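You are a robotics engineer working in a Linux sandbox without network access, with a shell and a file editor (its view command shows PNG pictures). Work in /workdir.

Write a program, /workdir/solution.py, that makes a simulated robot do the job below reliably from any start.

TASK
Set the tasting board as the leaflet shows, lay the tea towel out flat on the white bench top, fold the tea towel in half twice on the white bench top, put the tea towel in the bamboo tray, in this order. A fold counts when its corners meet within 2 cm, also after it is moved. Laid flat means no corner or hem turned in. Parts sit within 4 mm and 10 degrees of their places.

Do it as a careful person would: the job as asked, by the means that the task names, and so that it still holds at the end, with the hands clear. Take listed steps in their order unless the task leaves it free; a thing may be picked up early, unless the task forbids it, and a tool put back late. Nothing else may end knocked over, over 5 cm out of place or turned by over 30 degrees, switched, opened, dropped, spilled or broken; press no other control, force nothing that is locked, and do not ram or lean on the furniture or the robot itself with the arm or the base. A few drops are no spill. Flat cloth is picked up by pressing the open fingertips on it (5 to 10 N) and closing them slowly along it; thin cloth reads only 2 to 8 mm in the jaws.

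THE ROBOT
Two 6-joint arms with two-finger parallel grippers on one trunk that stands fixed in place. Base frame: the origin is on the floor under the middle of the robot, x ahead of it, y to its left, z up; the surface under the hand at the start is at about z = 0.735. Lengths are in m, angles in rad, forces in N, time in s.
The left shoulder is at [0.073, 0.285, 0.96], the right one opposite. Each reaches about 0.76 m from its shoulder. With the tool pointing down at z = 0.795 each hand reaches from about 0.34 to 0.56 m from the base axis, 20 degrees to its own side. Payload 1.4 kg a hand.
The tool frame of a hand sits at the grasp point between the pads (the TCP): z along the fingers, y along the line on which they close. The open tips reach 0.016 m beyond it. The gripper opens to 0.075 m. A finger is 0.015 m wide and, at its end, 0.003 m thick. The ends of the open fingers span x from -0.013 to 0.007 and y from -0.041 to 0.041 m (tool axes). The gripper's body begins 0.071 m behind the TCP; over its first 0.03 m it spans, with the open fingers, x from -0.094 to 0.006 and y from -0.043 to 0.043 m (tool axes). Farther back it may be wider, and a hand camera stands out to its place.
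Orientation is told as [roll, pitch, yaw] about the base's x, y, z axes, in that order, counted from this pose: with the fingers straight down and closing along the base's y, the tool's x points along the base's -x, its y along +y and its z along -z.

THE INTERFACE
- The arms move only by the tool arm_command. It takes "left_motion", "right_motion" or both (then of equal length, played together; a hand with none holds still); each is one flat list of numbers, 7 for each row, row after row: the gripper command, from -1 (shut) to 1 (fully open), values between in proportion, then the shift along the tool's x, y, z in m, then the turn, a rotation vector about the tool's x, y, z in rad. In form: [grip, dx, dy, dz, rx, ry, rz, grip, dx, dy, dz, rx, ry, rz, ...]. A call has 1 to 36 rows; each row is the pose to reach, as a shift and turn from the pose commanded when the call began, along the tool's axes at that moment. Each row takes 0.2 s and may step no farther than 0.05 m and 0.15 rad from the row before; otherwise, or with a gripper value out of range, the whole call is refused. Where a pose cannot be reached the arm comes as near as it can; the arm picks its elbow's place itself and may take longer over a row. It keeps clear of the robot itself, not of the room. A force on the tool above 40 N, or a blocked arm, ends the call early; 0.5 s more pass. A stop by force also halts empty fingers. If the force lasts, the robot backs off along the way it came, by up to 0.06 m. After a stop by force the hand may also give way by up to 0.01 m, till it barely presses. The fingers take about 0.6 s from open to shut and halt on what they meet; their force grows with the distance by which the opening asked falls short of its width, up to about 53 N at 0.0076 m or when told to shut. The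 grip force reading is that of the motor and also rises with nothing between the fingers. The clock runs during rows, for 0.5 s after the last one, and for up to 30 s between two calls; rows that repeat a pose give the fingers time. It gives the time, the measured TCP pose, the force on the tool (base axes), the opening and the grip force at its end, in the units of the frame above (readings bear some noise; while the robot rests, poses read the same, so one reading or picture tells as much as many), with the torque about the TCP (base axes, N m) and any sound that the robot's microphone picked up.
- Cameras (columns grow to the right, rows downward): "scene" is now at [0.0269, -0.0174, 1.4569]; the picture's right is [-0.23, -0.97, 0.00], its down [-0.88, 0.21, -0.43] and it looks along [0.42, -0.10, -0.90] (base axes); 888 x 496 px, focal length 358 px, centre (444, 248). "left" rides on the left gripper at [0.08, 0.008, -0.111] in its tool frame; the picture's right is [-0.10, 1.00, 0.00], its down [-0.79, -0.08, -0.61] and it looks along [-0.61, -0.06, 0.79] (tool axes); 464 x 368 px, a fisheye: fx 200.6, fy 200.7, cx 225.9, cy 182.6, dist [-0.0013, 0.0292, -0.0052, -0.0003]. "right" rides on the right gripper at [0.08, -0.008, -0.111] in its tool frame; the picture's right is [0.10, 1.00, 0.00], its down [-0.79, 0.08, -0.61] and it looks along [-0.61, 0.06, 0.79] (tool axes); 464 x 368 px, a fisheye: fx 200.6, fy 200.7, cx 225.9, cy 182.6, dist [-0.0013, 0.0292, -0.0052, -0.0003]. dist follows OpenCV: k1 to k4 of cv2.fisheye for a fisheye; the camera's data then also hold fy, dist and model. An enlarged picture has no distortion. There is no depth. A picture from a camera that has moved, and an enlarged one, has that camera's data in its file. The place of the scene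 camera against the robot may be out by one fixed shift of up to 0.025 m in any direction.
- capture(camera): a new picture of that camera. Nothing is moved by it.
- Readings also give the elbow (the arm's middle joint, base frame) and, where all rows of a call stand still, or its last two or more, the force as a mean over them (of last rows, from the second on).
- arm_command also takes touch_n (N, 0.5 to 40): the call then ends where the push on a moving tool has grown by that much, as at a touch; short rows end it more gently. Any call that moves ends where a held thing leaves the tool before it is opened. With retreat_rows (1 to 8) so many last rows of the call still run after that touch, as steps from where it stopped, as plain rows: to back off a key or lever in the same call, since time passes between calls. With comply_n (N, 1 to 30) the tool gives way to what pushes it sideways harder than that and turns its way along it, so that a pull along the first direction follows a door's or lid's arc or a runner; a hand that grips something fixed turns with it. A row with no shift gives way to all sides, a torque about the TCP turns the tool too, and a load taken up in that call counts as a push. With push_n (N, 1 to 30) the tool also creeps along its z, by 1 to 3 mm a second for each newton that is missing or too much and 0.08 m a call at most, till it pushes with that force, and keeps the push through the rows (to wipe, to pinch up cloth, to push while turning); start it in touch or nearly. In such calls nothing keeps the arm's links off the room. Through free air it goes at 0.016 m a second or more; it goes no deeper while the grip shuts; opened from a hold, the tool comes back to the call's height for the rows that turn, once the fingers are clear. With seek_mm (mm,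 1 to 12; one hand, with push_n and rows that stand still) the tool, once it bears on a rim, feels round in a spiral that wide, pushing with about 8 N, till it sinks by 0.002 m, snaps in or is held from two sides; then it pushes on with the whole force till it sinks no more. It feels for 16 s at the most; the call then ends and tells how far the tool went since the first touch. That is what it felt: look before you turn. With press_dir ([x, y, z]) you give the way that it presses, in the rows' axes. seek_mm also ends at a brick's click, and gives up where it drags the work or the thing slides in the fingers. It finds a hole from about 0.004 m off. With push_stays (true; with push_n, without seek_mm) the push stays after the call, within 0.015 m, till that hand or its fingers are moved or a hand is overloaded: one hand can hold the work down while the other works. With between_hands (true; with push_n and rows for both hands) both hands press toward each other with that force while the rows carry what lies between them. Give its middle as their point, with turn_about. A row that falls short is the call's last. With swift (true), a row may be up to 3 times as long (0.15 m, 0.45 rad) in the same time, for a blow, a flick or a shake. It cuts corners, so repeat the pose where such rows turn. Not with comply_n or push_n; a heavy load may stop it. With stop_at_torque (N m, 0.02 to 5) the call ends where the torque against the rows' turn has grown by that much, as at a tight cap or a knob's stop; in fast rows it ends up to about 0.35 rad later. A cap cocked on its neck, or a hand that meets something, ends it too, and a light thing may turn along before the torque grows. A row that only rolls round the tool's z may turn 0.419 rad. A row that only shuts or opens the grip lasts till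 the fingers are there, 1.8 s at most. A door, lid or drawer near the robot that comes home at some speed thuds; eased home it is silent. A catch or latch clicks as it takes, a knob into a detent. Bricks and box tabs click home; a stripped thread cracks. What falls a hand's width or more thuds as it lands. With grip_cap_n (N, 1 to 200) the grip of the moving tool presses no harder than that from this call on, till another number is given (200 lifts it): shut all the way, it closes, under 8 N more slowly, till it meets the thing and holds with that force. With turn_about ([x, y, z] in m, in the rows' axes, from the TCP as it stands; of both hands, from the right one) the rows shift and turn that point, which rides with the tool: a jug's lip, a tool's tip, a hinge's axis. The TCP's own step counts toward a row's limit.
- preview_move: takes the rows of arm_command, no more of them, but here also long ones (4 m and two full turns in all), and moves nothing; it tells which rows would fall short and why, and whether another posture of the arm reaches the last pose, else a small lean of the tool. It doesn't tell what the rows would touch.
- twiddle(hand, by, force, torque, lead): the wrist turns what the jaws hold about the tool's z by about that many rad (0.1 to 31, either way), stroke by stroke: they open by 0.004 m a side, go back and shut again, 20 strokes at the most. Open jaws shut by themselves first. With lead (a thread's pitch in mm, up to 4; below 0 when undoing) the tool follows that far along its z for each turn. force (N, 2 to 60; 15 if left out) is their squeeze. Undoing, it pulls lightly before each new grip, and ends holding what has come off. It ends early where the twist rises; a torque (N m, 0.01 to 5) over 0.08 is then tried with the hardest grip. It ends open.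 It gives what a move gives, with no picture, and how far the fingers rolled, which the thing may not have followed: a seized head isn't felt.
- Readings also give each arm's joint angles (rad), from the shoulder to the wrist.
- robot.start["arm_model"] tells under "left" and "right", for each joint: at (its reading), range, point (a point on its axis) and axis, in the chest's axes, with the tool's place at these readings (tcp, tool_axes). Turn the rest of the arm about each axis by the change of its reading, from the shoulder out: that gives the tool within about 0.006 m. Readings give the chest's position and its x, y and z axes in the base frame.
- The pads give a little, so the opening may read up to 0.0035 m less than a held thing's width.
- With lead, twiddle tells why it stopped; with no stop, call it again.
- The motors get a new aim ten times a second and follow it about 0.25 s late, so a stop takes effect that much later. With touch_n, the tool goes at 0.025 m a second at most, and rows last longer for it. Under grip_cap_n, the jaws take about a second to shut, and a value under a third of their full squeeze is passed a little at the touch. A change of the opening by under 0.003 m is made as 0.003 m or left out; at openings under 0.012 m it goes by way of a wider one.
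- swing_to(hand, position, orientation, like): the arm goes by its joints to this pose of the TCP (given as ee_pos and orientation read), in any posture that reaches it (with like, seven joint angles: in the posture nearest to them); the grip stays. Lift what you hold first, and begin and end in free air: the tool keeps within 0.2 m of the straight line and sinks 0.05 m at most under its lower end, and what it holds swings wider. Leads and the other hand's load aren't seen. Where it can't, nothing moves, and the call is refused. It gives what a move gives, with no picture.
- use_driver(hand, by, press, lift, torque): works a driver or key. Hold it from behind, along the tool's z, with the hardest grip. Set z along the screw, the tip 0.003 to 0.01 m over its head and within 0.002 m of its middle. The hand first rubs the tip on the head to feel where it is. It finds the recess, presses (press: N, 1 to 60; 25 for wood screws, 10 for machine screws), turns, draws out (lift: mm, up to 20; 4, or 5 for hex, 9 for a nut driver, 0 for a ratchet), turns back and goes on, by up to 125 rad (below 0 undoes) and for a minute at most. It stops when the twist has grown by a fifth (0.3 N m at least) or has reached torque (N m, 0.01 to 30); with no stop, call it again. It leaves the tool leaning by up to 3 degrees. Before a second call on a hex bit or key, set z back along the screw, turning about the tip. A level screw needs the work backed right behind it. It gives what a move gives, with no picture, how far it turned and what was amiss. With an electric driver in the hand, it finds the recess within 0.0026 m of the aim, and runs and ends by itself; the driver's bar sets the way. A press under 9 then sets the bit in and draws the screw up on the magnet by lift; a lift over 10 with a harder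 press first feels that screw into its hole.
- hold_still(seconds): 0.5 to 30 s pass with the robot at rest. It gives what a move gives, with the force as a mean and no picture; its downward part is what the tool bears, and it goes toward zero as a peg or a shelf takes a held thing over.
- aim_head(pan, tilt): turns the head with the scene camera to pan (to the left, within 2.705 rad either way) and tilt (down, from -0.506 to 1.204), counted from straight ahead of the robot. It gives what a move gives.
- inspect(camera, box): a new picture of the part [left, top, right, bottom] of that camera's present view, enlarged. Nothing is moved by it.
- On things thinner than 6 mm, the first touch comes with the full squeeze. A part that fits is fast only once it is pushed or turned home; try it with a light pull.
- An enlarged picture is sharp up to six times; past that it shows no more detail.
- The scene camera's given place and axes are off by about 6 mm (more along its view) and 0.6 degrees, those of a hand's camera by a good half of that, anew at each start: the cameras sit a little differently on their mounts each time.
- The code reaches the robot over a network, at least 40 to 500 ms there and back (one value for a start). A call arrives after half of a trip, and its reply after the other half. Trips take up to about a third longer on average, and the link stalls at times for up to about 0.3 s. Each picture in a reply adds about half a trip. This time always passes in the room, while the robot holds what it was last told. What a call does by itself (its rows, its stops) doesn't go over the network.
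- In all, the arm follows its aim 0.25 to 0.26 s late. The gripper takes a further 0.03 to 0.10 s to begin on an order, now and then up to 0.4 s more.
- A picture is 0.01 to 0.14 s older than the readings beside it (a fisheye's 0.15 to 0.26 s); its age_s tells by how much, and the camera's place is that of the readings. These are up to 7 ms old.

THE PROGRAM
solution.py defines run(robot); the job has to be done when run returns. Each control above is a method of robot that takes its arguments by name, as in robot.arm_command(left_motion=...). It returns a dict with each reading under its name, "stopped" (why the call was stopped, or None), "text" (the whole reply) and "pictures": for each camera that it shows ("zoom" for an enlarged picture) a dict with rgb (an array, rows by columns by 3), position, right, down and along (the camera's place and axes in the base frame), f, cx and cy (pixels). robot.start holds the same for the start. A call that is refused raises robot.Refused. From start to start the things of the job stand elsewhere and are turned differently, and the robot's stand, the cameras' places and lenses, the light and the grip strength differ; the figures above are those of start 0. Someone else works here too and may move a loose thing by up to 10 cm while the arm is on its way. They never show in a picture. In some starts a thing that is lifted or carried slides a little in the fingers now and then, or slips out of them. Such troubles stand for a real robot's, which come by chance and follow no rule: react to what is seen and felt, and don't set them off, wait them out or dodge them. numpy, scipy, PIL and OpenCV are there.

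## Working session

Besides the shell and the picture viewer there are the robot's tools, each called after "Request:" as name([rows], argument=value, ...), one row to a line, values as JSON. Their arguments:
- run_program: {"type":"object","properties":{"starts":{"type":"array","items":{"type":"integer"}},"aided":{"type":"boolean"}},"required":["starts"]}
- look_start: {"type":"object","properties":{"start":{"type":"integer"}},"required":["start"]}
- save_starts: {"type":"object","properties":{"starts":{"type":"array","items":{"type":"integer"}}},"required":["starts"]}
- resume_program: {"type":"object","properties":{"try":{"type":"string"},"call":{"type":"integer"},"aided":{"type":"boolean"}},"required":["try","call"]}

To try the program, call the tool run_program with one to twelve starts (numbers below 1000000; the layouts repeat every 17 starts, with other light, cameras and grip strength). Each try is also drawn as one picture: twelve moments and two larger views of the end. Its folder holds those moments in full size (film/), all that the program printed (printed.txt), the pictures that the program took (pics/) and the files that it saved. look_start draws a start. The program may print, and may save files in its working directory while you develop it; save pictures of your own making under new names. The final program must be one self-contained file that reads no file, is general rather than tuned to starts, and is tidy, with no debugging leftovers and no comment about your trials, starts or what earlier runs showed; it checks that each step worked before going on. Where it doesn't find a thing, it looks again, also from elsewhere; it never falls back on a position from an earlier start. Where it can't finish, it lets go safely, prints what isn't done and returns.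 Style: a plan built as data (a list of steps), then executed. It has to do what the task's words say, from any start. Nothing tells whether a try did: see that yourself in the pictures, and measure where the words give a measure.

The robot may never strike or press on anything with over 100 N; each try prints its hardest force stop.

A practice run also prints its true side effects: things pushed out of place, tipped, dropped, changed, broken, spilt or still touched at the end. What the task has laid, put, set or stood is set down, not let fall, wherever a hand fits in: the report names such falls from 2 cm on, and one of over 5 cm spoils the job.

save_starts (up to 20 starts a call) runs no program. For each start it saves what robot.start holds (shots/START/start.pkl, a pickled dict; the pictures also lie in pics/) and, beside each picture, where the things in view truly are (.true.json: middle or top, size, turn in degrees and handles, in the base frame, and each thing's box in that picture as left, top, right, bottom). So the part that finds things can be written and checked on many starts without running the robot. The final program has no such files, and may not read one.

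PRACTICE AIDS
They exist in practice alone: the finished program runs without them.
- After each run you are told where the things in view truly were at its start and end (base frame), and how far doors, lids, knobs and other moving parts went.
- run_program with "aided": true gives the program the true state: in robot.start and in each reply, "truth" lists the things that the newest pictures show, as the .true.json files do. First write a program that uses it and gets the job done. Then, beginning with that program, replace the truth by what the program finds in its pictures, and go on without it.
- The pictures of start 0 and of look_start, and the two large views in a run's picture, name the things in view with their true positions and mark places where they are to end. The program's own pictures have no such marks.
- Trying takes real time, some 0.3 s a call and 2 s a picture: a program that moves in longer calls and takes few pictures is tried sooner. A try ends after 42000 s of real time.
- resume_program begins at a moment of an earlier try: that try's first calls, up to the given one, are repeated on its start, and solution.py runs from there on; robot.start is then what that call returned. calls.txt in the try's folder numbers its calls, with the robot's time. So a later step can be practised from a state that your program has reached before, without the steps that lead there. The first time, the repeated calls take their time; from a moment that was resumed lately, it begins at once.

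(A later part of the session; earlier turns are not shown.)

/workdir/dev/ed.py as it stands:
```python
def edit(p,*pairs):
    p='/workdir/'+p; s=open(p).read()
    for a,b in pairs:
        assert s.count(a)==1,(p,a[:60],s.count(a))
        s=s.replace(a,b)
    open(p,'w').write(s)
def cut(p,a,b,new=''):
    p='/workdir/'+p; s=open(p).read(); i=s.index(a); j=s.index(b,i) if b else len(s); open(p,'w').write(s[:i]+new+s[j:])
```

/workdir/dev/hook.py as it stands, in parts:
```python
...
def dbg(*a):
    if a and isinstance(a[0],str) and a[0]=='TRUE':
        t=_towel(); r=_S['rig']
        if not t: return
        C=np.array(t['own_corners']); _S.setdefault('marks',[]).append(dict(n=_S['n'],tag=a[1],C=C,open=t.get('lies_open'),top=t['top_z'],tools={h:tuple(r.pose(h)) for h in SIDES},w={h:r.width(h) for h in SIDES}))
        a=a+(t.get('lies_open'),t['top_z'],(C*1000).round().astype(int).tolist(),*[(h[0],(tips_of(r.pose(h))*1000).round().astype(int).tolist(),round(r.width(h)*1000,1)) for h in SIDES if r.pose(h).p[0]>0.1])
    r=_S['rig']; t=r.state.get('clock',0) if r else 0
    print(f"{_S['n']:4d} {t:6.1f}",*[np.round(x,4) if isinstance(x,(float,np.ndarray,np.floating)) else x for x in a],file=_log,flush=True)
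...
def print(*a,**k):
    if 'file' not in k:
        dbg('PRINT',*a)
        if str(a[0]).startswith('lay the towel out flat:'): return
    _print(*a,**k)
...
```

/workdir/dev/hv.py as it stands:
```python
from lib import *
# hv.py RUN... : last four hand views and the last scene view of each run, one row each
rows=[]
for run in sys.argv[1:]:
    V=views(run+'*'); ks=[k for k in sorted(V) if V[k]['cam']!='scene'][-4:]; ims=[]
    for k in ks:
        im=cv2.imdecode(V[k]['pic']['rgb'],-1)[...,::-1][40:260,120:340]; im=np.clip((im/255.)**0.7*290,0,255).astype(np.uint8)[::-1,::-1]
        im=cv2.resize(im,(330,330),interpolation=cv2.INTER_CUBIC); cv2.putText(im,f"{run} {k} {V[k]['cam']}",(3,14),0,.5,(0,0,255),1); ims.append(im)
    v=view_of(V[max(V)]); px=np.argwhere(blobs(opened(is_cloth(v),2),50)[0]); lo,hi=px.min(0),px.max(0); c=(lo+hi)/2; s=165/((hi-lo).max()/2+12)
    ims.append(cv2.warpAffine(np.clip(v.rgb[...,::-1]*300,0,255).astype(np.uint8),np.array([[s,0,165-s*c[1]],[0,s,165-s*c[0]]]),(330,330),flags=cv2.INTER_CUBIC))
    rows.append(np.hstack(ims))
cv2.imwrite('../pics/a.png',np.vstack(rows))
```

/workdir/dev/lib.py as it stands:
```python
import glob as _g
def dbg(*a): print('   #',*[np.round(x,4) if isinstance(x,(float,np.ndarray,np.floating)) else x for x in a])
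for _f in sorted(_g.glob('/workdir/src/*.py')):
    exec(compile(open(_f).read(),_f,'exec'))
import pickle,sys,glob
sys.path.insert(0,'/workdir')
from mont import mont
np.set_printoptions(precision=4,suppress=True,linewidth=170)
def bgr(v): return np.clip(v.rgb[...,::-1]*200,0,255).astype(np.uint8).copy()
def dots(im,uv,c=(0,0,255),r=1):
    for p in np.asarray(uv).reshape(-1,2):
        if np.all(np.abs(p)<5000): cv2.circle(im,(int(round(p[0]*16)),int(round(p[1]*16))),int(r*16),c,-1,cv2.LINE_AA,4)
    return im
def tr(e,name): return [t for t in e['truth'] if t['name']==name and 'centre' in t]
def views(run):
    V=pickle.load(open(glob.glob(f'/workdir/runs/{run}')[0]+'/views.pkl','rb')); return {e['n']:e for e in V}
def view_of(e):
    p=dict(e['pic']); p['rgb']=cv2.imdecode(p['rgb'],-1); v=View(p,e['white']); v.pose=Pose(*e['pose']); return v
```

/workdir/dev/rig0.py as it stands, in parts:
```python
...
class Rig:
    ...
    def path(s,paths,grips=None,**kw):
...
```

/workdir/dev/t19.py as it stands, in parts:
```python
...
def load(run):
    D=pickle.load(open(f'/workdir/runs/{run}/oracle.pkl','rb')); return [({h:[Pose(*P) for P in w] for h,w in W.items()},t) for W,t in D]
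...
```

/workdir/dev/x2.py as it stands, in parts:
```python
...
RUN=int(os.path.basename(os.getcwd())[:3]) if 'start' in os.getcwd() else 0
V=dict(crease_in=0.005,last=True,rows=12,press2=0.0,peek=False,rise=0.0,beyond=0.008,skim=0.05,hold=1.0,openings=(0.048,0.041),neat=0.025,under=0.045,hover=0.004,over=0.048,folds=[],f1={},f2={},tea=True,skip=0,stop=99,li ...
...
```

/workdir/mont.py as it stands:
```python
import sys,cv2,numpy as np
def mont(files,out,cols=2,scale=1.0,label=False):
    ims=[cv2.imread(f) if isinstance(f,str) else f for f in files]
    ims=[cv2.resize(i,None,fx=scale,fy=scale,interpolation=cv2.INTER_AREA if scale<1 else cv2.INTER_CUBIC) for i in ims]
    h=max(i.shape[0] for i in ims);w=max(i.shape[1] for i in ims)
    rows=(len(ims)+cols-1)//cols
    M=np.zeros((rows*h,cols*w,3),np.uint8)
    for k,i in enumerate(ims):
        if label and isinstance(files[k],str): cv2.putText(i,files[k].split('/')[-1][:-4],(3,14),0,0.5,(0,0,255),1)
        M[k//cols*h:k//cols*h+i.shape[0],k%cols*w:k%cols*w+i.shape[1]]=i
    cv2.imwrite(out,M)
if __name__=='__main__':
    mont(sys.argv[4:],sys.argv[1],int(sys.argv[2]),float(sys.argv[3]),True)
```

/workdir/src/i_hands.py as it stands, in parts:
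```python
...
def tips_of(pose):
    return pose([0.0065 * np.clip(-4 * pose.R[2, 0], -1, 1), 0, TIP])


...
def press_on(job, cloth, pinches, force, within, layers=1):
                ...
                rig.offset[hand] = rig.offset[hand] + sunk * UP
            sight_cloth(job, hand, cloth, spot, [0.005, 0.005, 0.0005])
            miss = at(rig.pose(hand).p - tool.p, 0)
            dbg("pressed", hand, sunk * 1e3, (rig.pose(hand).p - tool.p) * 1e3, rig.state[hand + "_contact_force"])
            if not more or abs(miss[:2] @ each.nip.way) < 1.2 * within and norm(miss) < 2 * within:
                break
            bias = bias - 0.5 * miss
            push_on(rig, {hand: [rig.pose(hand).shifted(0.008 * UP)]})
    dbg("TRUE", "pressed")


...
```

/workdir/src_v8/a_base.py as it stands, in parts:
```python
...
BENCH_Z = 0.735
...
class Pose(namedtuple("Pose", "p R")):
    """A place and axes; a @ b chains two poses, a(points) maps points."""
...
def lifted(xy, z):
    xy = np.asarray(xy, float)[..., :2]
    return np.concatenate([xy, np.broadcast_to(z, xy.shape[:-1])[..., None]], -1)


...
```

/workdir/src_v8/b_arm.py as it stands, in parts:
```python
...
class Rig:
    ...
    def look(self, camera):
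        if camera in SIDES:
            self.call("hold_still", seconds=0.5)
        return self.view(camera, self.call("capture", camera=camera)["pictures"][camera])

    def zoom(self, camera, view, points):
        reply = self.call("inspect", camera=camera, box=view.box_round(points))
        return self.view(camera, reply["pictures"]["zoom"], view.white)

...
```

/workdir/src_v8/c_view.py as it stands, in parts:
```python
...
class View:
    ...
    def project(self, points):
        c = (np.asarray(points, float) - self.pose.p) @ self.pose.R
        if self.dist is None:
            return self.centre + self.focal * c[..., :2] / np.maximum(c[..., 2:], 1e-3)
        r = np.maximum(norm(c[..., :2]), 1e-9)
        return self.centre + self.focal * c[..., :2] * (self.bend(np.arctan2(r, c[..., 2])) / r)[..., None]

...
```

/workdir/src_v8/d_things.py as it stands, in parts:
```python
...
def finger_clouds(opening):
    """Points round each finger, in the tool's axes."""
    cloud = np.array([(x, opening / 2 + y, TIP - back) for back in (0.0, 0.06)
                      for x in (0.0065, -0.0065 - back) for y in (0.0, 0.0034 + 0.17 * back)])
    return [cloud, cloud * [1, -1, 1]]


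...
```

Request:
resume_program(try="037_start208", call=610, aided=true)

```text
start 208: the program ran to its end; ended at 778 s after 101 calls; force stops 0; side effects: none; picture: runs/051_start208/film.png
truly, at the start (base frame, m): tasting board middle [0.51, -0.305, 0.743], turned -103.0 degrees; clay teapot middle [0.367, -0.268, 0.759], turned -95.0 degrees; teapot lid middle [0.352, -0.449, 0.748], turned -165.0 degrees; tasting cup middle [0.278, -0.165, 0.752], turned 171.0 degrees; tasting cup middle [0.276, -0.255, 0.752], turned -40.0 degrees; tasting cup middle [0.267, -0.462, 0.752], turned -27.0 degrees; tea towel middle [0.461, -0.006, 0.75], its own corners [[0.495, 0.115, 0.736], [0.422, 0.025, 0.736], [0.474, -0.104, 0.736], [0.529, 0.009, 0.736]], 31% lying open; white bench top top [0.57, -0.01, 0.735], turned -90.0 degrees; bamboo tray top [0.41, 0.325, 0.739], turned -90.0 degrees; bamboo tray middle [0.41, 0.325, 0.746], turned -90.0 degrees
truly, at the end (base frame, m): tasting board middle [0.51, -0.305, 0.743], turned -103.0 degrees; clay teapot middle [0.546, -0.315, 0.769], turned -103.0 degrees; teapot lid middle [0.547, -0.313, 0.799], turned -38.0 degrees; tasting cup middle [0.473, -0.296, 0.762], turned -141.0 degrees; tasting cup middle [0.487, -0.231, 0.762], turned -41.0 degrees; tasting cup middle [0.457, -0.361, 0.762], turned -39.0 degrees; tea towel middle [0.461, -0.011, 0.74], its own corners [[0.527, -0.085, 0.743], [0.544, -0.066, 0.742], [0.541, -0.073, 0.739], [0.517, -0.082, 0.738]], 27% lying open; white bench top top [0.57, -0.01, 0.735], turned -90.0 degrees; bamboo tray top [0.41, 0.325, 0.739], turned -90.0 degrees
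fold_agai  0.27 [26 26 32] t=377
real 384 clock 776.9 calls 98
```

Request:
resume_program(try="037_start208", call=610, aided=true)

```text
start 208: the program ran to its end; ended at 773 s after 98 calls; force stops 0; side effects: none; picture: runs/052_start208/film.png
truly, at the start (base frame, m): tasting board middle [0.51, -0.305, 0.743], turned -103.0 degrees; clay teapot middle [0.367, -0.268, 0.759], turned -95.0 degrees; teapot lid middle [0.352, -0.449, 0.748], turned -165.0 degrees; tasting cup middle [0.278, -0.165, 0.752], turned 171.0 degrees; tasting cup middle [0.276, -0.255, 0.752], turned -40.0 degrees; tasting cup middle [0.267, -0.462, 0.752], turned -27.0 degrees; tea towel middle [0.461, -0.006, 0.75], its own corners [[0.495, 0.115, 0.736], [0.422, 0.025, 0.736], [0.474, -0.104, 0.736], [0.529, 0.009, 0.736]], 31% lying open; white bench top top [0.57, -0.01, 0.735], turned -90.0 degrees; bamboo tray top [0.41, 0.325, 0.739], turned -90.0 degrees; bamboo tray middle [0.41, 0.325, 0.746], turned -90.0 degrees
truly, at the end (base frame, m): tasting board middle [0.51, -0.305, 0.743], turned -103.0 degrees; clay teapot middle [0.546, -0.315, 0.769], turned -103.0 degrees; teapot lid middle [0.547, -0.313, 0.799], turned -38.0 degrees; tasting cup middle [0.473, -0.296, 0.762], turned -141.0 degrees; tasting cup middle [0.487, -0.231, 0.762], turned -41.0 degrees; tasting cup middle [0.457, -0.361, 0.762], turned -39.0 degrees; tea towel middle [0.473, -0.01, 0.739], its own corners [[0.54, -0.085, 0.745], [0.545, -0.077, 0.74], [0.546, -0.075, 0.738], [0.534, -0.076, 0.736]], 27% lying open; white bench top top [0.57, -0.01, 0.735], turned -90.0 degrees; bamboo tray top [0.41, 0.325, 0.739], turned -90.0 degrees
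fold_agai  0.27 [12 14 14] t=294
real 302 clock 772.3 calls 95
```

```bash
cd /workdir/dev; python3 t50.py 051 052 | grep -v "opened\|look\|ready"; grep -h "crease pinches\| pressed [rl]\|STOP\|FOLDED\|TRUE look\|cloth seen" ../runs/051*/dbg.txt | cut -c1-160; python3 hv.py 051 052
```

```text
051_start208
 order near-top near-bot far-top far-bot; along -146 -152 139 137 | line -130 -130 -135 -131 z   3   1   3   1
  gathered in  21  19  19  20 | line   5   5   6   6 w 124 122
  shut     in  24  20  64  15 | line   7   8 -12  13 w  46  43
  lifted   in  37  33  61  12 | line   3   4 -13  11 w  46  43
  hung     u  -10  -7   5  12 | line  -4   3 -10  11 z   7 -11  11  -8 w  46  43
  laid     u  -14   8  -5  11 | line  -5   3  -9  10 z  -3  -2   3   2 w  43  43
  out      u  -15   9  -5  12 | line  -6   4  -9  11 z  -2  -1   3   2 w 138 134
052_start208
 order near-top near-bot far-top far-bot; along -141 -147 143 141 | line -129 -129 -126 -122 z   3   1   3   1
  gathered in  32  33  30  31 | line -14 -16 -10 -10 w 117 117
  shut     in  31  32  35  35 | line -13 -15 -12 -12 w  39  43
  lifted   in  36  37  31  32 | line -12 -14 -13 -13 w  39  43
  hung     u   -8  -6   8   7 | line   3   2  -7   2 z   1  -4   4  -2 w  37  43
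  laid     u   -7   5  -2   4 | line   3   3  -7   1 z  -4  -1   5   0 w  37  43
  out      u   -7   5  -2   4 | line   3   3  -7   1 z  -4  -2   5   0 w 145 143
   5  636.9 TRUE look 0.51 0.749 [[580, -53, 737], [576, -47, 736], [289, -59, 736], [295, -59, 738]]
   5  636.9 FOLDED 1 [0.301 0.148 0.296 0.143] [0.149 0.302 0.149 0.302] [0.001 0.003 0.003 0.002] 0.5146
   9  649.1 cloth seen left [-2.249 -5.72   3.539] [ 0.286 -1.287 -0.648] 0.7094
  13  653.0 cloth seen left [0.286 2.286 1.109] [ 0.385 -0.18   0.242] 0.7281
  16  655.8 cloth seen left [-1.97   6.041  0.181] [-0.758  0.809  1.817] 0.6754
  16  655.8 pressed left 4.5554 [ 4.989 -3.13  -0.476] [1.3, -1.4, 9.1]
  23  676.6 cloth seen right [ 7.482  0.992 -0.496] [-0.057 -0.79   1.63 ] 0.9463
  27  680.9 cloth seen right [-0.241 -0.124  1.23 ] [ 0.003 -0.303  0.068] 0.9058
  30  683.6 cloth seen right [ 1.608 -6.96   0.062] [-0.209 -0.739  0.665] 0.8095
  30  683.6 pressed right -4.8583 [ 8.33   3.554 -0.25 ] [-0.5, -0.3, 12.0]
  36  694.5 TRUE look 0.51 0.746 [[579, -52, 738], [576, -47, 736], [288, -59, 736], [294, -59, 738]]
  36  694.5 FOLDED 1 [0.301 0.147 0.294 0.146] [0.149 0.301 0.149 0.301] [0.001 0.002 0.003 0.002] 0.5167
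  36  694.5 crease pinches ('left', [0.432, 0.073], [0.01, -0.58, -0.81], -1.55, 0.73) ('right', [0.434, -0.042], [-0.02, 0.72, -0.7], 1.6, np.float64(0.37))
  40  705.8 cloth seen left [ 0.334 -7.739  0.258] [ 0.543 -1.05  -1.727] 0.6007
  42  707.0 cloth seen right [-1.526 -0.013  1.458] [ 0.281  0.819 -2.115] 0.5439
  46  711.6 cloth seen left [-2.116  0.855 -0.068] [ 0.26  -0.337 -0.611] 0.624
  49  714.6 cloth seen left [-0.701 -0.081  0.085] [ 0.006 -0.013 -0.231] 0.6392
  52  717.4 cloth seen left [ 2.494  3.588 -0.21 ] [-0.463  0.793  0.313] 0.5458
  52  717.4 pressed left 1.3427 [-3.817 -0.527  0.186] [-0.5, 1.0, 10.9]
  56  721.3 cloth seen left [ 1.539 -1.877  1.789] [ 0.16  -0.199 -0.494] 0.6
  59  724.1 cloth seen left [1.229 1.145 0.202] [-0.08   0.568  0.084] 0.5675
  59  724.1 pressed left 1.7116 [-4.694  1.246 -0.342] [-0.2, 0.0, 8.6]
  63  728.2 cloth seen left [ 0.967 -0.063  1.794] [-0.026 -0.066 -0.087] 0.6328
  66  731.0 cloth seen left [0.929 0.963 0.13 ] [-0.16   0.456 -0.368] 0.5476
  66  731.0 pressed left 1.9366 [ 0.168  1.094 -0.214] [-0.2, 0.5, 11.0]
  68  734.7 pressed right 11.9016 [-12.141  -8.717   0.   ] [-1.4, 0.0, 7.9]
  71  739.2 pressed right -0.2 [4.659 1.883 0.   ] [-1.1, -0.7, 11.0]
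  74  743.8 pressed right 0.2 [3.359 0.983 0.   ] [-0.5, -0.4, 11.9]
  98  776.9 TRUE look 0.27 0.76 [[527, -85, 743], [544, -66, 742], [541, -73, 739], [517, -82, 738]]
```

View /workdir/pics/a.png

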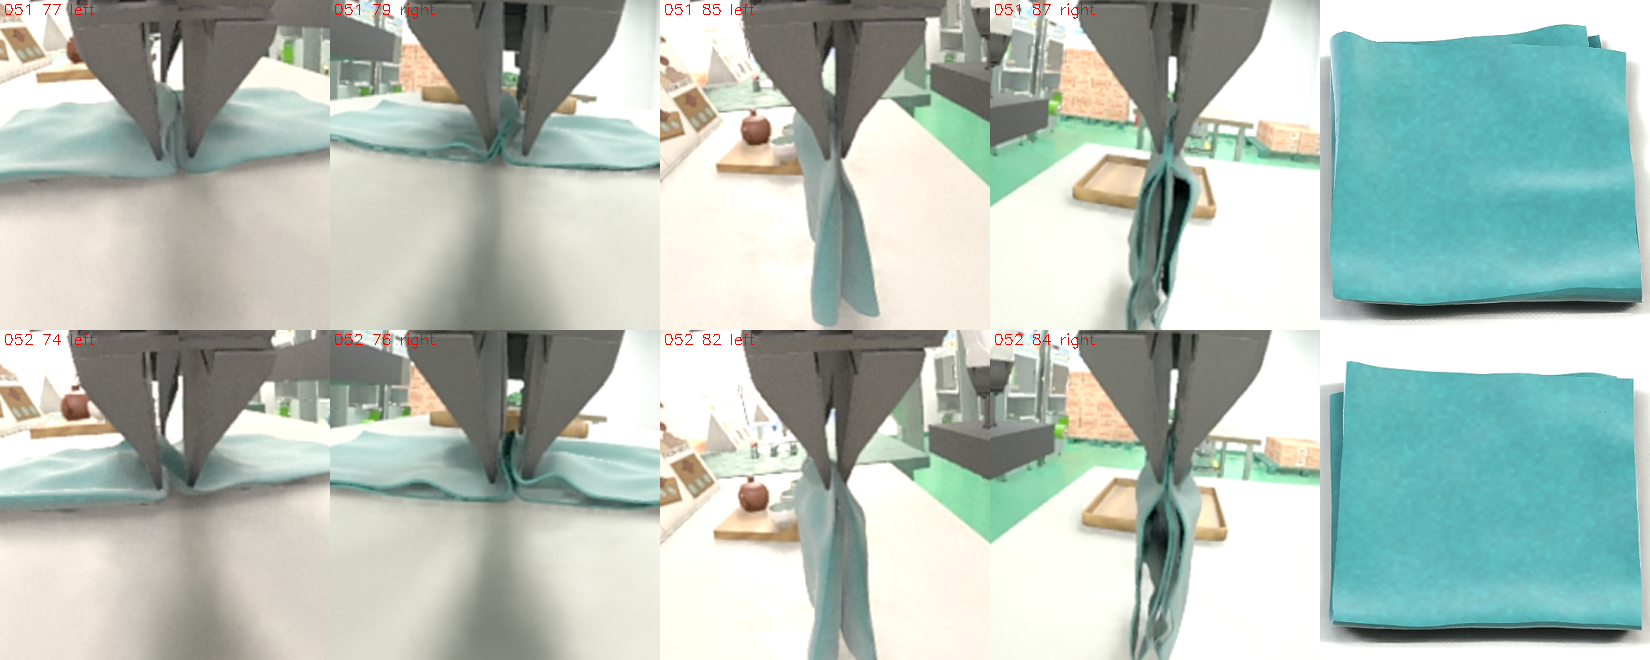

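```bash
cd /workdir; sed -n 151,230p src/f_world.py; grep -n "FINGER" src/*.py | cut -c1-220; sed -n 1,140p src/c_view.py
```

```text
    def loose_parts(self, view):
        parts = []
        for kind in (POT, LID, CUP):
            for spot in spots_of(kind, view, WORK_MIDDLE, 0.75):
                taken = any(norm(spot - part.pose.p[:2]) < 0.033 for part in self.on_board() + parts)
                if taken or not self.in_open(spot, 0.005):
                    continue
                base = BOARD_Z - 0.002 if beyond_edge(self.board, BOARD_HALF, spot) < 0 else BENCH_Z
                middle = view.on_level(view.project(at(spot, BENCH_Z + 0.7 * kind.height)), base + 0.7 * kind.height)
                close = self.rig.zoom("scene", view, middle + 0.065 * np.concatenate([np.eye(3), -np.eye(3)]))
                fit = fit_part(kind.edges, close, upright(at(middle, base)), [0.005, 0.005, 0.0005], 0.01)
                if fit.share > 0.5:
                    pose = spout_turn(close, fit.pose, np.arange(-3.1, 3.2, 0.1)) if kind is POT else fit.pose
                    parts.append(Part(kind, levelled(pose, base)))
                else:
                    dbg("not a", kind.name, spot, fit.share)
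        return parts

    def hand_view(self, hand):
        """A picture by a hand's camera, whose place is set against the fingertips at the first chance."""
        rig = self.rig
        view = rig.look(hand)
        if hand not in self.tuned and hand not in self.held and rig.width(hand) > 0.03:
            tool = rig.pose(hand)
            fit = fit_pose([view], lambda eye, reach: finger_edges(rig.width(hand)), tool,
                           [0.004, 0.004, 0.004, 0, 0, 0], [0.006, 0.004, 0.002, 0.001])
            dbg("fingers", hand, tool.inverse()(fit.pose.p), fit.share)
            if fit.share > 0.7:
                rig.shift_camera(hand, [view], tool.p - fit.pose.p)
                self.tuned.add(hand)
        return view

    def finger_mask(self, hand, view):
        tool = self.rig.pose(hand)
        return view.covered([tool(cloud) for cloud in finger_clouds(self.rig.width(hand))], 2).astype(np.float32)

    def sight_board(self, hand, view, parts=()):
        """Sets a hand right by the board as its camera sees it; True if the board is not where it was."""
        hidden = np.maximum(not_board(view), view.covered([part.pose(part.kind.body) for part in parts], 3))
        seen = sight_slab(view, self.board, BOARD_HALF, board_edges, hidden)
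        moved = norm(seen.p - self.board.p) > 0.035 or abs(wrap(seen.yaw - self.board.yaw)) > 0.17
        if moved:
            self.board = levelled(seen, BOARD_Z)
        self.rig.register(hand, [view], seen, self.board)
        self.sighted.add(hand)
        return moved

    def sight_tray(self, hand, view):
        """Sets a hand right by the tray as its camera sees it."""
        rim = self.tray.at_height(TRAY_RIM_Z)
        seen = sight_slab(view, rim, TRAY_HALF, tray_edges, not_board(view))
        if norm(seen.p - rim.p) > 0.04:
            raise Trouble("the tray isn't where it was")
        self.rig.register(hand, [view], seen, rim)
        self.sighted.add(hand)


def sight_slab(view, guess, half, edges, hidden):
    """The pose of the board or the tray in a picture by a hand's camera."""
    def fitted(start, reaches):
        return fit_pose([view], edges, start, [0.012, 0.012, 0.008, 0.04, 0.04, 0.08],
                        [*reaches, 0.006, 0.003, 0.002, 0.001], [hidden])

    fit = fitted(guess, [])
    if fit.share < 0.75:
        chart = Chart(guess.p, 0.27, 0.004, guess.p[2])
        rough, _ = find_slab(chart, wood_evidence(view, chart), half, guess.yaw + np.arange(-0.6, 0.61, 0.06))
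        fit = max(fit, *(fitted(start, reaches) for start in (guess, rough) for reaches in ([0.012], [0.02, 0.012])),
                  key=lambda f: f.share)
    dbg("slab seen", (fit.pose.p - guess.p) * 1e3, np.degrees(rotvec(fit.pose.R @ guess.R.T)), fit.share)
    if fit.share < 0.5:
        raise Trouble("the hand's camera doesn't show the board or the tray clearly")
    return fit.pose
# ---------------------------------------------------------------- pictures

class View:
    """A picture with its camera's data and white-balanced colour measures."""

    def __init__(self, picture, white=None, shift=(0, 0, 0)):
        self.rgb = np.asarray(picture["rgb"], np.float32)
        axes = np.array([picture["right"], picture["down"], picture["along"]], float).T
        self.pose = Pose(np.array(picture["position"], float) + axes @ shift, Rotation.from_matrix(axes).as_matrix())
        self.focal = np.array([picture["f"], picture.get("fy", picture["f"])])
        self.centre = np.array([picture["cx"], picture["cy"]]) - 0.5
        self.dist = picture.get("dist") if picture.get("model") == "fisheye" else None
        self.size = np.array(self.rgb.shape[1::-1])
        self.white = self.bench_colour() if white is None else white
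        self.rgb /= self.white
        r, g, b = np.moveaxis(self.rgb, -1, 0)
        total = r + g + b + 0.08
        self.light = total / 3
        self.warm = (r - b) / total
        self.red = np.minimum(1.25 * (r + b) - 2.5 * g, 1.5 * (r - g)) / total
        self.green = (g - r) / total
        self.glaze = np.maximum(self.green, 0)
        off_hue = cv2.blur(g - b, (3, 3))
        self.teal = (g - r - np.maximum(3 * off_hue, -off_hue)) / total

    def bench_colour(self):
        """The colour of the bright, nearly grey part of the picture."""
        px = cv2.blur(self.rgb, (3, 3))[::3, ::3].reshape(-1, 3)
        top, low = px.max(1), px.min(1)
        px = px[(low > 0.74 * top) & (top > 90) & (top < 250)]
        if len(px) < 50:
            return np.full(3, 200.0, np.float32)
        total = px.sum(1)
        level = np.percentile(total, 70)
        bright = px[total >= np.percentile(total, 40)]
        return (np.median(bright / bright.sum(1, keepdims=True), 0) * level).astype(np.float32)

    def project(self, points):
        c = (np.asarray(points, float) - self.pose.p) @ self.pose.R
        if self.dist is None:
            return self.centre + self.focal * c[..., :2] / np.maximum(c[..., 2:], 1e-3)
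        r = np.maximum(norm(c[..., :2]), 1e-9)
        return self.centre + self.focal * c[..., :2] * (self.bend(np.arctan2(r, c[..., 2])) / r)[..., None]

    def bend(self, t):
        return t * (1 + sum(k * t ** (2 * i + 2) for i, k in enumerate(self.dist)))

    def rays(self, pixels):
        xy = (np.asarray(pixels, float) - self.centre) / self.focal
        if self.dist is not None:
            r = np.maximum(norm(xy), 1e-9)
            t = r
            for _ in range(6):
                t = t - (self.bend(t) - r) * 0.9
            return lifted(xy * (np.sin(t) / r)[..., None], np.cos(t)) @ self.pose.R.T
        return unit(lifted(xy, 1.0)) @ self.pose.R.T

    def on_level(self, pixels, z):
        d = self.rays(pixels)
        return self.pose.p + d * ((z - self.pose.p[2]) / np.minimum(d[..., 2:], -1e-3))

    def shows(self, pixels, margin=2):
        inside = np.all((pixels >= margin) & (pixels <= self.size - 1 - margin), -1)
        if self.dist is not None:
            inside &= norm((pixels - self.centre) / self.focal) < 1.08
        return inside

    def covered(self, clouds, margin):
        """A mask of the picture's part that convex clouds of points take up, grown by a margin in pixels."""
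        mask = np.zeros(self.light.shape, np.uint8)
        for cloud in clouds:
            uv = np.clip(self.project(cloud), -2000, 2000)
            cv2.fillConvexPoly(mask, cv2.convexHull(np.round(uv).astype(np.int32)), 1)
        return grown(mask, margin)

    def box_round(self, points):
        uv = self.project(points)
        low = np.clip(uv.min(0), 0, self.size - 12)
        return floats([*low, *np.clip(uv.max(0), low + 10, self.size)])


def sample(image, pixels):
    """Bilinear values of an image at an array of pixel places."""
    uv = np.asarray(pixels, np.float32)
    flat = uv if uv.ndim == 3 else uv.reshape(1, -1, 2)
    values = cv2.remap(np.asarray(image, np.float32), flat, None, cv2.INTER_LINEAR, borderMode=cv2.BORDER_REPLICATE)
    return values.reshape(uv.shape[:-1] + image.shape[2:])


class Chart:
    """A square grid on a level plane, onto which pictures are drawn as seen from above."""

    def __init__(self, middle, half, cell, z=BENCH_Z):
        self.cell, self.z = cell, z
        self.origin = np.asarray(middle[:2], float) - half
        steps = np.arange(int(2 * half / cell) + 1)
        self.shape = (len(steps), len(steps))
        self.points = lifted(self.place(np.stack(np.meshgrid(steps, steps), -1)), z)

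    def place(self, cells):
        return self.origin + self.cell * np.asarray(cells, float)

    def cells(self, points):
        return (np.asarray(points, float)[..., :2] - self.origin) / self.cell

    def draw(self, view, image):
        uv = view.project(self.points)
        values = sample(image, uv)
        values[~view.shows(uv, 0)] = 0
        return values

    def read(self, image, points):
        return sample(image, self.cells(points))


def blobs(mask, least):
    """The connected parts of a mask with at least so many cells, the largest first."""
    count, labels, stats, _ = cv2.connectedComponentsWithStats(mask.astype(np.uint8), connectivity=4)
    order = sorted(range(1, count), key=lambda k: -stats[k, 4])
    return [labels == k for k in order if stats[k, 4] >= least]


def outline(mask):
    contours = cv2.findContours(mask.astype(np.uint8), cv2.RETR_EXTERNAL, cv2.CHAIN_APPROX_NONE)[0]
    return max(contours, key=cv2.contourArea)[:, 0].astype(float)


def disc(radius):
    return cv2.getStructuringElement(cv2.MORPH_ELLIPSE, (2 * int(radius) + 1,) * 2)


def opened(mask, radius):
    return cv2.morphologyEx(mask.astype(np.uint8), cv2.MORPH_OPEN, disc(radius)) > 0


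def closed(mask, radius):
    return cv2.morphologyEx(mask.astype(np.uint8), cv2.MORPH_CLOSE, disc(radius)) > 0


def grown(mask, radius):
```

```bash
cd /workdir; sed -n 143,270p src/c_view.py; grep -n "def finger_" -A16 src/d_things.py src/d_space.py | cut -d- -f3- | head -60
```

```text
def find_slab(chart, evidence, half, yaws, band=0.02):
    """The best level pose for a rectangle with evidence for it inside and against it all round, and its score."""
    reach = int((norm(half) + band) / chart.cell) + 1
    steps = np.arange(-reach, reach + 1) * chart.cell
    grid = np.stack(np.meshgrid(steps, steps), -1)
    found = []
    for yaw in yaws:
        beyond = (np.abs(grid @ rot(UP * yaw)[:2, :2]) - half).max(-1)
        inside, around = beyond <= 0, (beyond > 0) & (beyond <= band)
        weights = inside / inside.sum() - around / max(around.sum(), 1)
        score = cv2.filter2D(evidence.astype(np.float32), -1, weights, borderType=cv2.BORDER_CONSTANT)
        _, best, _, cell = cv2.minMaxLoc(score)
        found.append((upright(at(chart.place(cell), chart.z), yaw), best / 2))
    return max(found, key=lambda f: f[1])


def round_spots(chart, mask, inner, outer, least):
    """The places where a mask fills a circle of the inner radius and leaves a band beyond the outer one free."""
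    reach = int(outer / chart.cell) + 5
    steps = np.arange(-reach, reach + 1) * chart.cell
    radius = np.hypot(*np.meshgrid(steps, steps))
    inside, around = radius <= inner, (radius >= outer) & (radius <= steps[-1])
    score = cv2.filter2D(mask.astype(np.float32), -1, inside / inside.sum() - around / around.sum())
    score = cv2.GaussianBlur(score, (0, 0), 0.003 / chart.cell)
    spots = []
    while score.max() > least and len(spots) < 30:
        cell = cv2.minMaxLoc(score)[3]
        spots.append(chart.place(cell))
        cv2.circle(score, cell, int(1.5 * outer / chart.cell), 0, -1)
    return spots


# A stretch of a thing's edges, in its own axes: points, their tangents, directions from inside to
# outside, the picture measure that falls across the edge, and the least fall that counts.
Edge = namedtuple("Edge", "points along outward measure fall")
Fit = namedtuple("Fit", "pose share")


def ring(radius, z, measure, fall, middle=(0.0, 0.0), count=48):
    angles = np.arange(count) * 2 * np.pi / count
    out = lifted(heading(angles), 0.0)
    return Edge(at(middle, z) + radius * out, np.cross(UP, out), out, measure, fall)


def silhouette(eye, cloud, measure, fall, count=64):
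    """The outline of a convex cloud of points as seen from eye."""
    sight = unit(cloud.mean(0) - eye)
    side = unit(np.cross(sight, [0.0, 1.0, 0.001]))
    out = heading(np.arange(count) * 2 * np.pi / count) @ np.array([side, np.cross(sight, side)])
    rays = (cloud - eye) / ((cloud - eye) @ sight)[:, None]
    return Edge(cloud[(rays @ out.T).argmax(0)], np.cross(sight, out), out, measure, fall)


def part_of(edge, keep):
    return Edge(edge.points[keep], edge.along[keep], edge.outward[keep], edge.measure, edge.fall)


def find_edge(view, pose, edge, reach, hidden):
    """Looks across an edge for its place in the picture: (points, pixel normals, pixels, number in view)."""
    points = pose(edge.points)
    uv = view.project(points)
    tangent = view.project(points + 1e-4 * edge.along @ pose.R.T) - uv
    normal = unit(tangent[:, ::-1] * [1, -1])
    outward = view.project(points + 1e-4 * edge.outward @ pose.R.T) - uv
    normal *= np.where(np.sum(normal * outward, 1) < 0, -1, 1)[:, None]
    scale = view.focal[0] / norm(pose.p - view.pose.p)
    span = max(reach * scale, 2.0)
    pace = max(0.5, span / 24)
    blur = max(0.8, span / 10, 0.00016 * scale) / pace
    pad = int(3 * blur) + 1
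    offsets = np.arange(-int(span / pace) - pad, int(span / pace) + pad + 1) * pace
    lines = uv[:, None] + offsets[None, :, None] * normal[:, None]
    image = getattr(view, edge.measure.lstrip("-")) * (-1 if edge.measure[0] == "-" else 1)
    profile = sum(sample(image, lines + side * unit(tangent)[:, None]) for side in (-1.2, 0, 1.2)) / 3
    fall = -ndimage.gaussian_filter1d(profile, blur, axis=1, order=1) * blur * 2.5
    usable = view.shows(lines)
    if hidden is not None:
        usable &= sample(hidden, lines) < 0.01
    usable = ndimage.minimum_filter1d(usable, 2 * pad - 1, axis=1)
    peak = (fall >= np.roll(fall, 1, 1)) & (fall > np.roll(fall, -1, 1)) & usable & (np.abs(offsets) <= span)
    score = np.where(peak & (fall > edge.fall), fall * (1 - 0.5 * (offsets / span) ** 2), 0)
    rows = np.flatnonzero(score.max(1) > 0)
    k = score.argmax(1)[rows]
    before, best, after = fall[rows, k - 1], fall[rows, k], fall[rows, k + 1]
    offset = offsets[k] + pace * 0.5 * (before - after) / np.minimum(before - 2 * best + after, -1e-9)
    in_view = usable[:, len(offsets) // 2].sum()
    return edge.points[rows], normal[rows], uv[rows] + offset[:, None] * normal[rows], in_view


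def fit_pose(views, edges_of, guess, slack, reaches, hidden=None, near=0.0005):
    """Moves a thing's pose till its edges lie on those in the pictures.

    slack: how far the guess may be out (shift along, then turn about the base's axes).
    reaches: how far to look for the edges in each round. share: the part of them that came near."""
    slack = np.maximum(np.asarray(slack, float), 1e-7)
    hidden = hidden or [None] * len(views)
    x, share = np.zeros(6), 0.0

    def moved(x):
        return Pose(guess.p + x[:3], rot(x[3:]) @ guess.R)

    for reach in reaches:
        pose = moved(x)
        found = [(view, *find_edge(view, pose, edge, reach, mask))
                 for view, mask in zip(views, hidden) for edge in edges_of(pose.inverse()(view.pose.p), reach)]
        if sum(len(f[1]) for f in found) < 10:
            return Fit(pose, 0.0)

        def misses(x):
            pose = moved(x)
            return np.concatenate([np.sum((view.project(pose(points)) - pixels) * normals, 1)
                                   * norm(pose(points) - view.pose.p) / view.focal[0]
                                   for view, points, normals, pixels, _ in found])

        noise = max(0.00012, reach / 12)
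        for width in (4, 2, 1, 1):
            miss = misses(x)
            slope = np.stack([(misses(x + 1e-5 * e) - miss) / 1e-5 for e in np.eye(6)], 1)
            weight = 0.2 / (1 + (miss / (2 * width * noise)) ** 2) ** 2 / noise ** 2
            x = x - np.linalg.solve(slope.T @ (slope * weight[:, None]) + np.diag(slack ** -2),
                                    slope.T @ (weight * miss) + x / slack ** 2)
        close = max(near, 0.7 * norm(guess.p - views[0].pose.p) / views[0].focal[0])
        share = np.sum(np.abs(misses(x)) < close) / max(sum(f[4] for f in found), 20)
    return Fit(moved(x), min(share, 1.0))
src/d_things.py:102:def finger_clouds(opening):
    """Points round each finger, in the tool's axes."""
    cloud = np.array([(x, opening / 2 + y, TIP - back) for back in (0.0, 0.06)
                      for x in (0.0065, -0.0065 - back) for y in (0.0, 0.0034 + 0.17 * back)])
    return [cloud, cloud * [1, -1, 1]]


src/d_things.py:109:def finger_edges(opening):
    """The two edges that taper toward each fingertip, in the tool's axes."""
    back, edges = np.linspace(0.002, 0.017, 16)[:, None], []
    for side in (-1, 1):
        for start, way, outward in (([-0.0065, 0.0004, TIP], [-1, 0, -1], -1), ([0.0065, 0.0034, TIP], [0, 0.17, -1], 1)):
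            start, way = (start + np.array([0, opening / 2, 0])) * [1, side, 1], np.array(way) * [1, side, 1]
            edges.append(Edge(start + back * way, np.tile(unit(way), (16, 1)),
                              np.tile([0, side * outward, 0], (16, 1)), "-light", 0.05))
    return edges
```

```bash
cd /workdir/dev; cat > /tmp/e.py <<'E'
import sys; sys.path.insert(0,'/workdir/dev')
from ed import *
edit('src/i_hands.py',('    dbg("TRUE", "pressed")\n','    dbg("TRUE", "pressed", len(pinches) == 2 and pinches["left"].nip.gathered and rig.zoom("scene", rig.look("scene"), lifted(cloth.line, BENCH_Z) + np.random.normal(0, 0.006, (len(cloth.line), 3))) and 0)\n'))
E
python3 /tmp/e.py
cat > variants.py <<'E'
V.update(src='037_start208',folds=[[0,1]],steps=['press_crease','fold_again'],peek=True)
VARIANTS={('run',53):dict(rise=0.003,f2=dict(insets=(0.02,0.018),openings=(0.043,0.071),gathered=0.016)),
('run',54):dict(rise=0.001,f2=dict(insets=(0.018,0.018),openings=(0.042,0.070),gathered=0.014))}
E
python3 build.py x2.py x8.py
```

```text
2785 lines
```

Request:
resume_program(try="037_start208", call=610, aided=true)

```text
start 208: the program ran to its end; ended at 765 s after 90 calls; force stops 0; side effects: none; picture: runs/053_start208/film.png
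truly, at the start (base frame, m): tasting board middle [0.51, -0.305, 0.743], turned -103.0 degrees; clay teapot middle [0.367, -0.268, 0.759], turned -95.0 degrees; teapot lid middle [0.352, -0.449, 0.748], turned -165.0 degrees; tasting cup middle [0.278, -0.165, 0.752], turned 171.0 degrees; tasting cup middle [0.276, -0.255, 0.752], turned -40.0 degrees; tasting cup middle [0.267, -0.462, 0.752], turned -27.0 degrees; tea towel middle [0.461, -0.006, 0.75], its own corners [[0.495, 0.115, 0.736], [0.422, 0.025, 0.736], [0.474, -0.104, 0.736], [0.529, 0.009, 0.736]], 31% lying open; white bench top top [0.57, -0.01, 0.735], turned -90.0 degrees; bamboo tray top [0.41, 0.325, 0.739], turned -90.0 degrees; bamboo tray middle [0.41, 0.325, 0.746], turned -90.0 degrees
truly, at the end (base frame, m): tasting board middle [0.51, -0.305, 0.743], turned -103.0 degrees; clay teapot middle [0.546, -0.315, 0.769], turned -103.0 degrees; teapot lid middle [0.547, -0.313, 0.799], turned -38.0 degrees; tasting cup middle [0.473, -0.296, 0.762], turned -141.0 degrees; tasting cup middle [0.487, -0.231, 0.762], turned -41.0 degrees; tasting cup middle [0.457, -0.361, 0.762], turned -39.0 degrees; tea towel middle [0.469, -0.01, 0.741], its own corners [[0.517, -0.102, 0.736], [0.55, -0.071, 0.748], [0.549, -0.066, 0.739], [0.538, -0.06, 0.736]], 29% lying open; white bench top top [0.57, -0.01, 0.735], turned -90.0 degrees; bamboo tray top [0.41, 0.325, 0.739], turned -90.0 degrees
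fold_agai  0.29 [47 47 48] t=304
real 312 clock 764.0 calls 87
```

Request:
resume_program(try="037_start208", call=610, aided=true)

```text
start 208: the program ran to its end; ended at 764 s after 90 calls; force stops 0; side effects: none; picture: runs/054_start208/film.png
truly, at the start (base frame, m): tasting board middle [0.51, -0.305, 0.743], turned -103.0 degrees; clay teapot middle [0.367, -0.268, 0.759], turned -95.0 degrees; teapot lid middle [0.352, -0.449, 0.748], turned -165.0 degrees; tasting cup middle [0.278, -0.165, 0.752], turned 171.0 degrees; tasting cup middle [0.276, -0.255, 0.752], turned -40.0 degrees; tasting cup middle [0.267, -0.462, 0.752], turned -27.0 degrees; tea towel middle [0.461, -0.006, 0.75], its own corners [[0.495, 0.115, 0.736], [0.422, 0.025, 0.736], [0.474, -0.104, 0.736], [0.529, 0.009, 0.736]], 31% lying open; white bench top top [0.57, -0.01, 0.735], turned -90.0 degrees; bamboo tray top [0.41, 0.325, 0.739], turned -90.0 degrees; bamboo tray middle [0.41, 0.325, 0.746], turned -90.0 degrees
truly, at the end (base frame, m): tasting board middle [0.51, -0.305, 0.743], turned -103.0 degrees; clay teapot middle [0.546, -0.315, 0.769], turned -103.0 degrees; teapot lid middle [0.547, -0.313, 0.799], turned -38.0 degrees; tasting cup middle [0.473, -0.296, 0.762], turned -141.0 degrees; tasting cup middle [0.487, -0.231, 0.762], turned -41.0 degrees; tasting cup middle [0.457, -0.361, 0.762], turned -39.0 degrees; tea towel middle [0.454, -0.007, 0.741], its own corners [[0.523, -0.092, 0.739], [0.527, -0.085, 0.736], [0.529, -0.055, 0.736], [0.51, -0.06, 0.736]], 28% lying open; white bench top top [0.57, -0.01, 0.735], turned -90.0 degrees; bamboo tray top [0.41, 0.325, 0.739], turned -90.0 degrees
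fold_agai  0.28 [30 35 38] t=293
real 302 clock 763.7 calls 87
```

```bash
cd /workdir/dev; python3 t50.py 053 054 | grep -v "opened\|look\|ready\|laid"; grep -h "TRUE pressed\| pressed [rl]\|STOP" ../runs/053*/dbg.txt ../runs/054*/dbg.txt | cut -c1-100; cat > sv.py <<'E'
from lib import *
# sv.py RUN.. : scene zooms taken with both hands pressed, finger model drawn
ims=[]
for run in sys.argv[1:]:
    V=views(run+'*'); M=pickle.load(open(glob.glob(f'../runs/{run}*')[0]+'/marks.pkl','rb'))
    for m in M:
        if m['tag']=='pressed' and m['n'] in V and V[m['n']]['cam']=='scene':
            e=V[m['n']]; v=view_of(e); im=np.clip(v.rgb[...,::-1]**0.7*260,0,255).astype(np.uint8).copy(); print(im.shape,v.focal)
            c=v.project(np.mean([tips_of(Pose(*t)) for t in e['tools'].values()],0)); s=800/(v.focal[0]*0.26/0.83); A=np.array([[s,0,400-s*c[0]],[0,s,300-s*c[1]]])
            im=cv2.warpAffine(im,A,(800,600),flags=cv2.INTER_CUBIC)
            for h,t in e['tools'].items():
                for cl in finger_clouds(m['w'][h]):
                    hull=cv2.convexHull((v.project(Pose(*t)(cl))*s+A[:,2]).astype(np.int32)); cv2.polylines(im,[hull],True,(0,0,255),1)
            ims.append(im)
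cv2.imwrite('../pics/a.png',np.hstack(ims[:2]))
E
python3 sv.py 053 054
```

```text
053_start208
 order near-top near-bot far-top far-bot; along -138 -144 143 140 | line -133 -133 -133 -129 z   3   1   3   1
  gathered in  32  32  29  29 | line -11 -13 -11 -11 w 151 145
  shut     in  27  26  47  32 | line  -6  -9 -27 -18 w  24  36
  lifted   in  38  38  48  34 | line  -6  -9 -30 -20 w  24  36
  hung     u  -14 -13  11  15 | line  12   6 -24   6 z  -9 -13  30  -9 w  24  36
  out      u    1  11 -24  12 | line  15   8 -25   3 z  -4  -1  -4   8 w 145 143
054_start208
 order near-top near-bot far-top far-bot; along -140 -146 145 142 | line -132 -132 -137 -131 z   3   1   3   1
  gathered in  27  26  34  33 | line -12 -15 -16 -17 w 134 122
  shut     in  30  30  38  37 | line -13 -15 -15 -16 w  19  44
  lifted   in  25  24  43  42 | line  -8 -10 -18 -19 w  19  44
  hung     u  -11  -7  10   9 | line  15  11 -17 -10 z   3  -3   0  -1 w  19  44
  out      u  -11   8  -1   4 | line  14  17 -19 -12 z  -1  -1   2  -1 w 143 138
  16  655.8 pressed left 4.0678 [ 4.67  -2.051 -0.466] [1.7, -1.9, 10.1]
  16  655.8 TRUE pressed False 0.51 0.745 [[579, -53, 737], [576, -47, 736], [289, -59, 736], [295, 
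  33  686.1 pressed right -4.5469 [ 2.825  4.199 -0.488] [-0.4, -1.6, 12.4]
  33  686.1 TRUE pressed False 0.51 0.746 [[579, -52, 738], [576, -48, 736], [289, -59, 736], [294, 
  51  716.9 pressed left 2.164 [-0.34   4.553  0.   ] [0.2, -0.7, 11.1]
  61  727.4 pressed right -0.6414 [ 0.064 -0.562  0.   ] [1.4, 0.1, 10.9]
  63  727.4 TRUE pressed 0 0.5 0.747 [[578, -52, 738], [575, -48, 736], [291, -61, 736], [297, -61, 
  16  655.8 pressed left 4.3843 [ 4.504 -2.872 -0.692] [0.2, -1.2, 9.7]
  16  655.8 TRUE pressed False 0.51 0.745 [[579, -52, 738], [576, -47, 736], [288, -59, 736], [294, 
  30  683.4 pressed right -4.8718 [ 8.121  4.003 -0.153] [-0.6, -2.3, 12.4]
  30  683.4 TRUE pressed False 0.51 0.746 [[579, -52, 738], [576, -47, 736], [288, -59, 736], [294, 
  51  717.0 pressed left 1.4676 [-1.645  4.644  0.   ] [1.5, -1.3, 10.3]
  58  724.5 pressed right -0.6051 [-1.013  0.085  0.   ] [0.6, 0.7, 11.3]
  60  724.5 TRUE pressed 0 0.51 0.746 [[579, -52, 738], [576, -47, 736], [288, -59, 736], [294, -59,
  61  730.0 STOP stopped in row 12 (right hand): the held thing left the tool; the commanded pose ('
(496, 888, 3) [1390.1 1390.1]
(496, 888, 3) [1376.5 1376.5]
```

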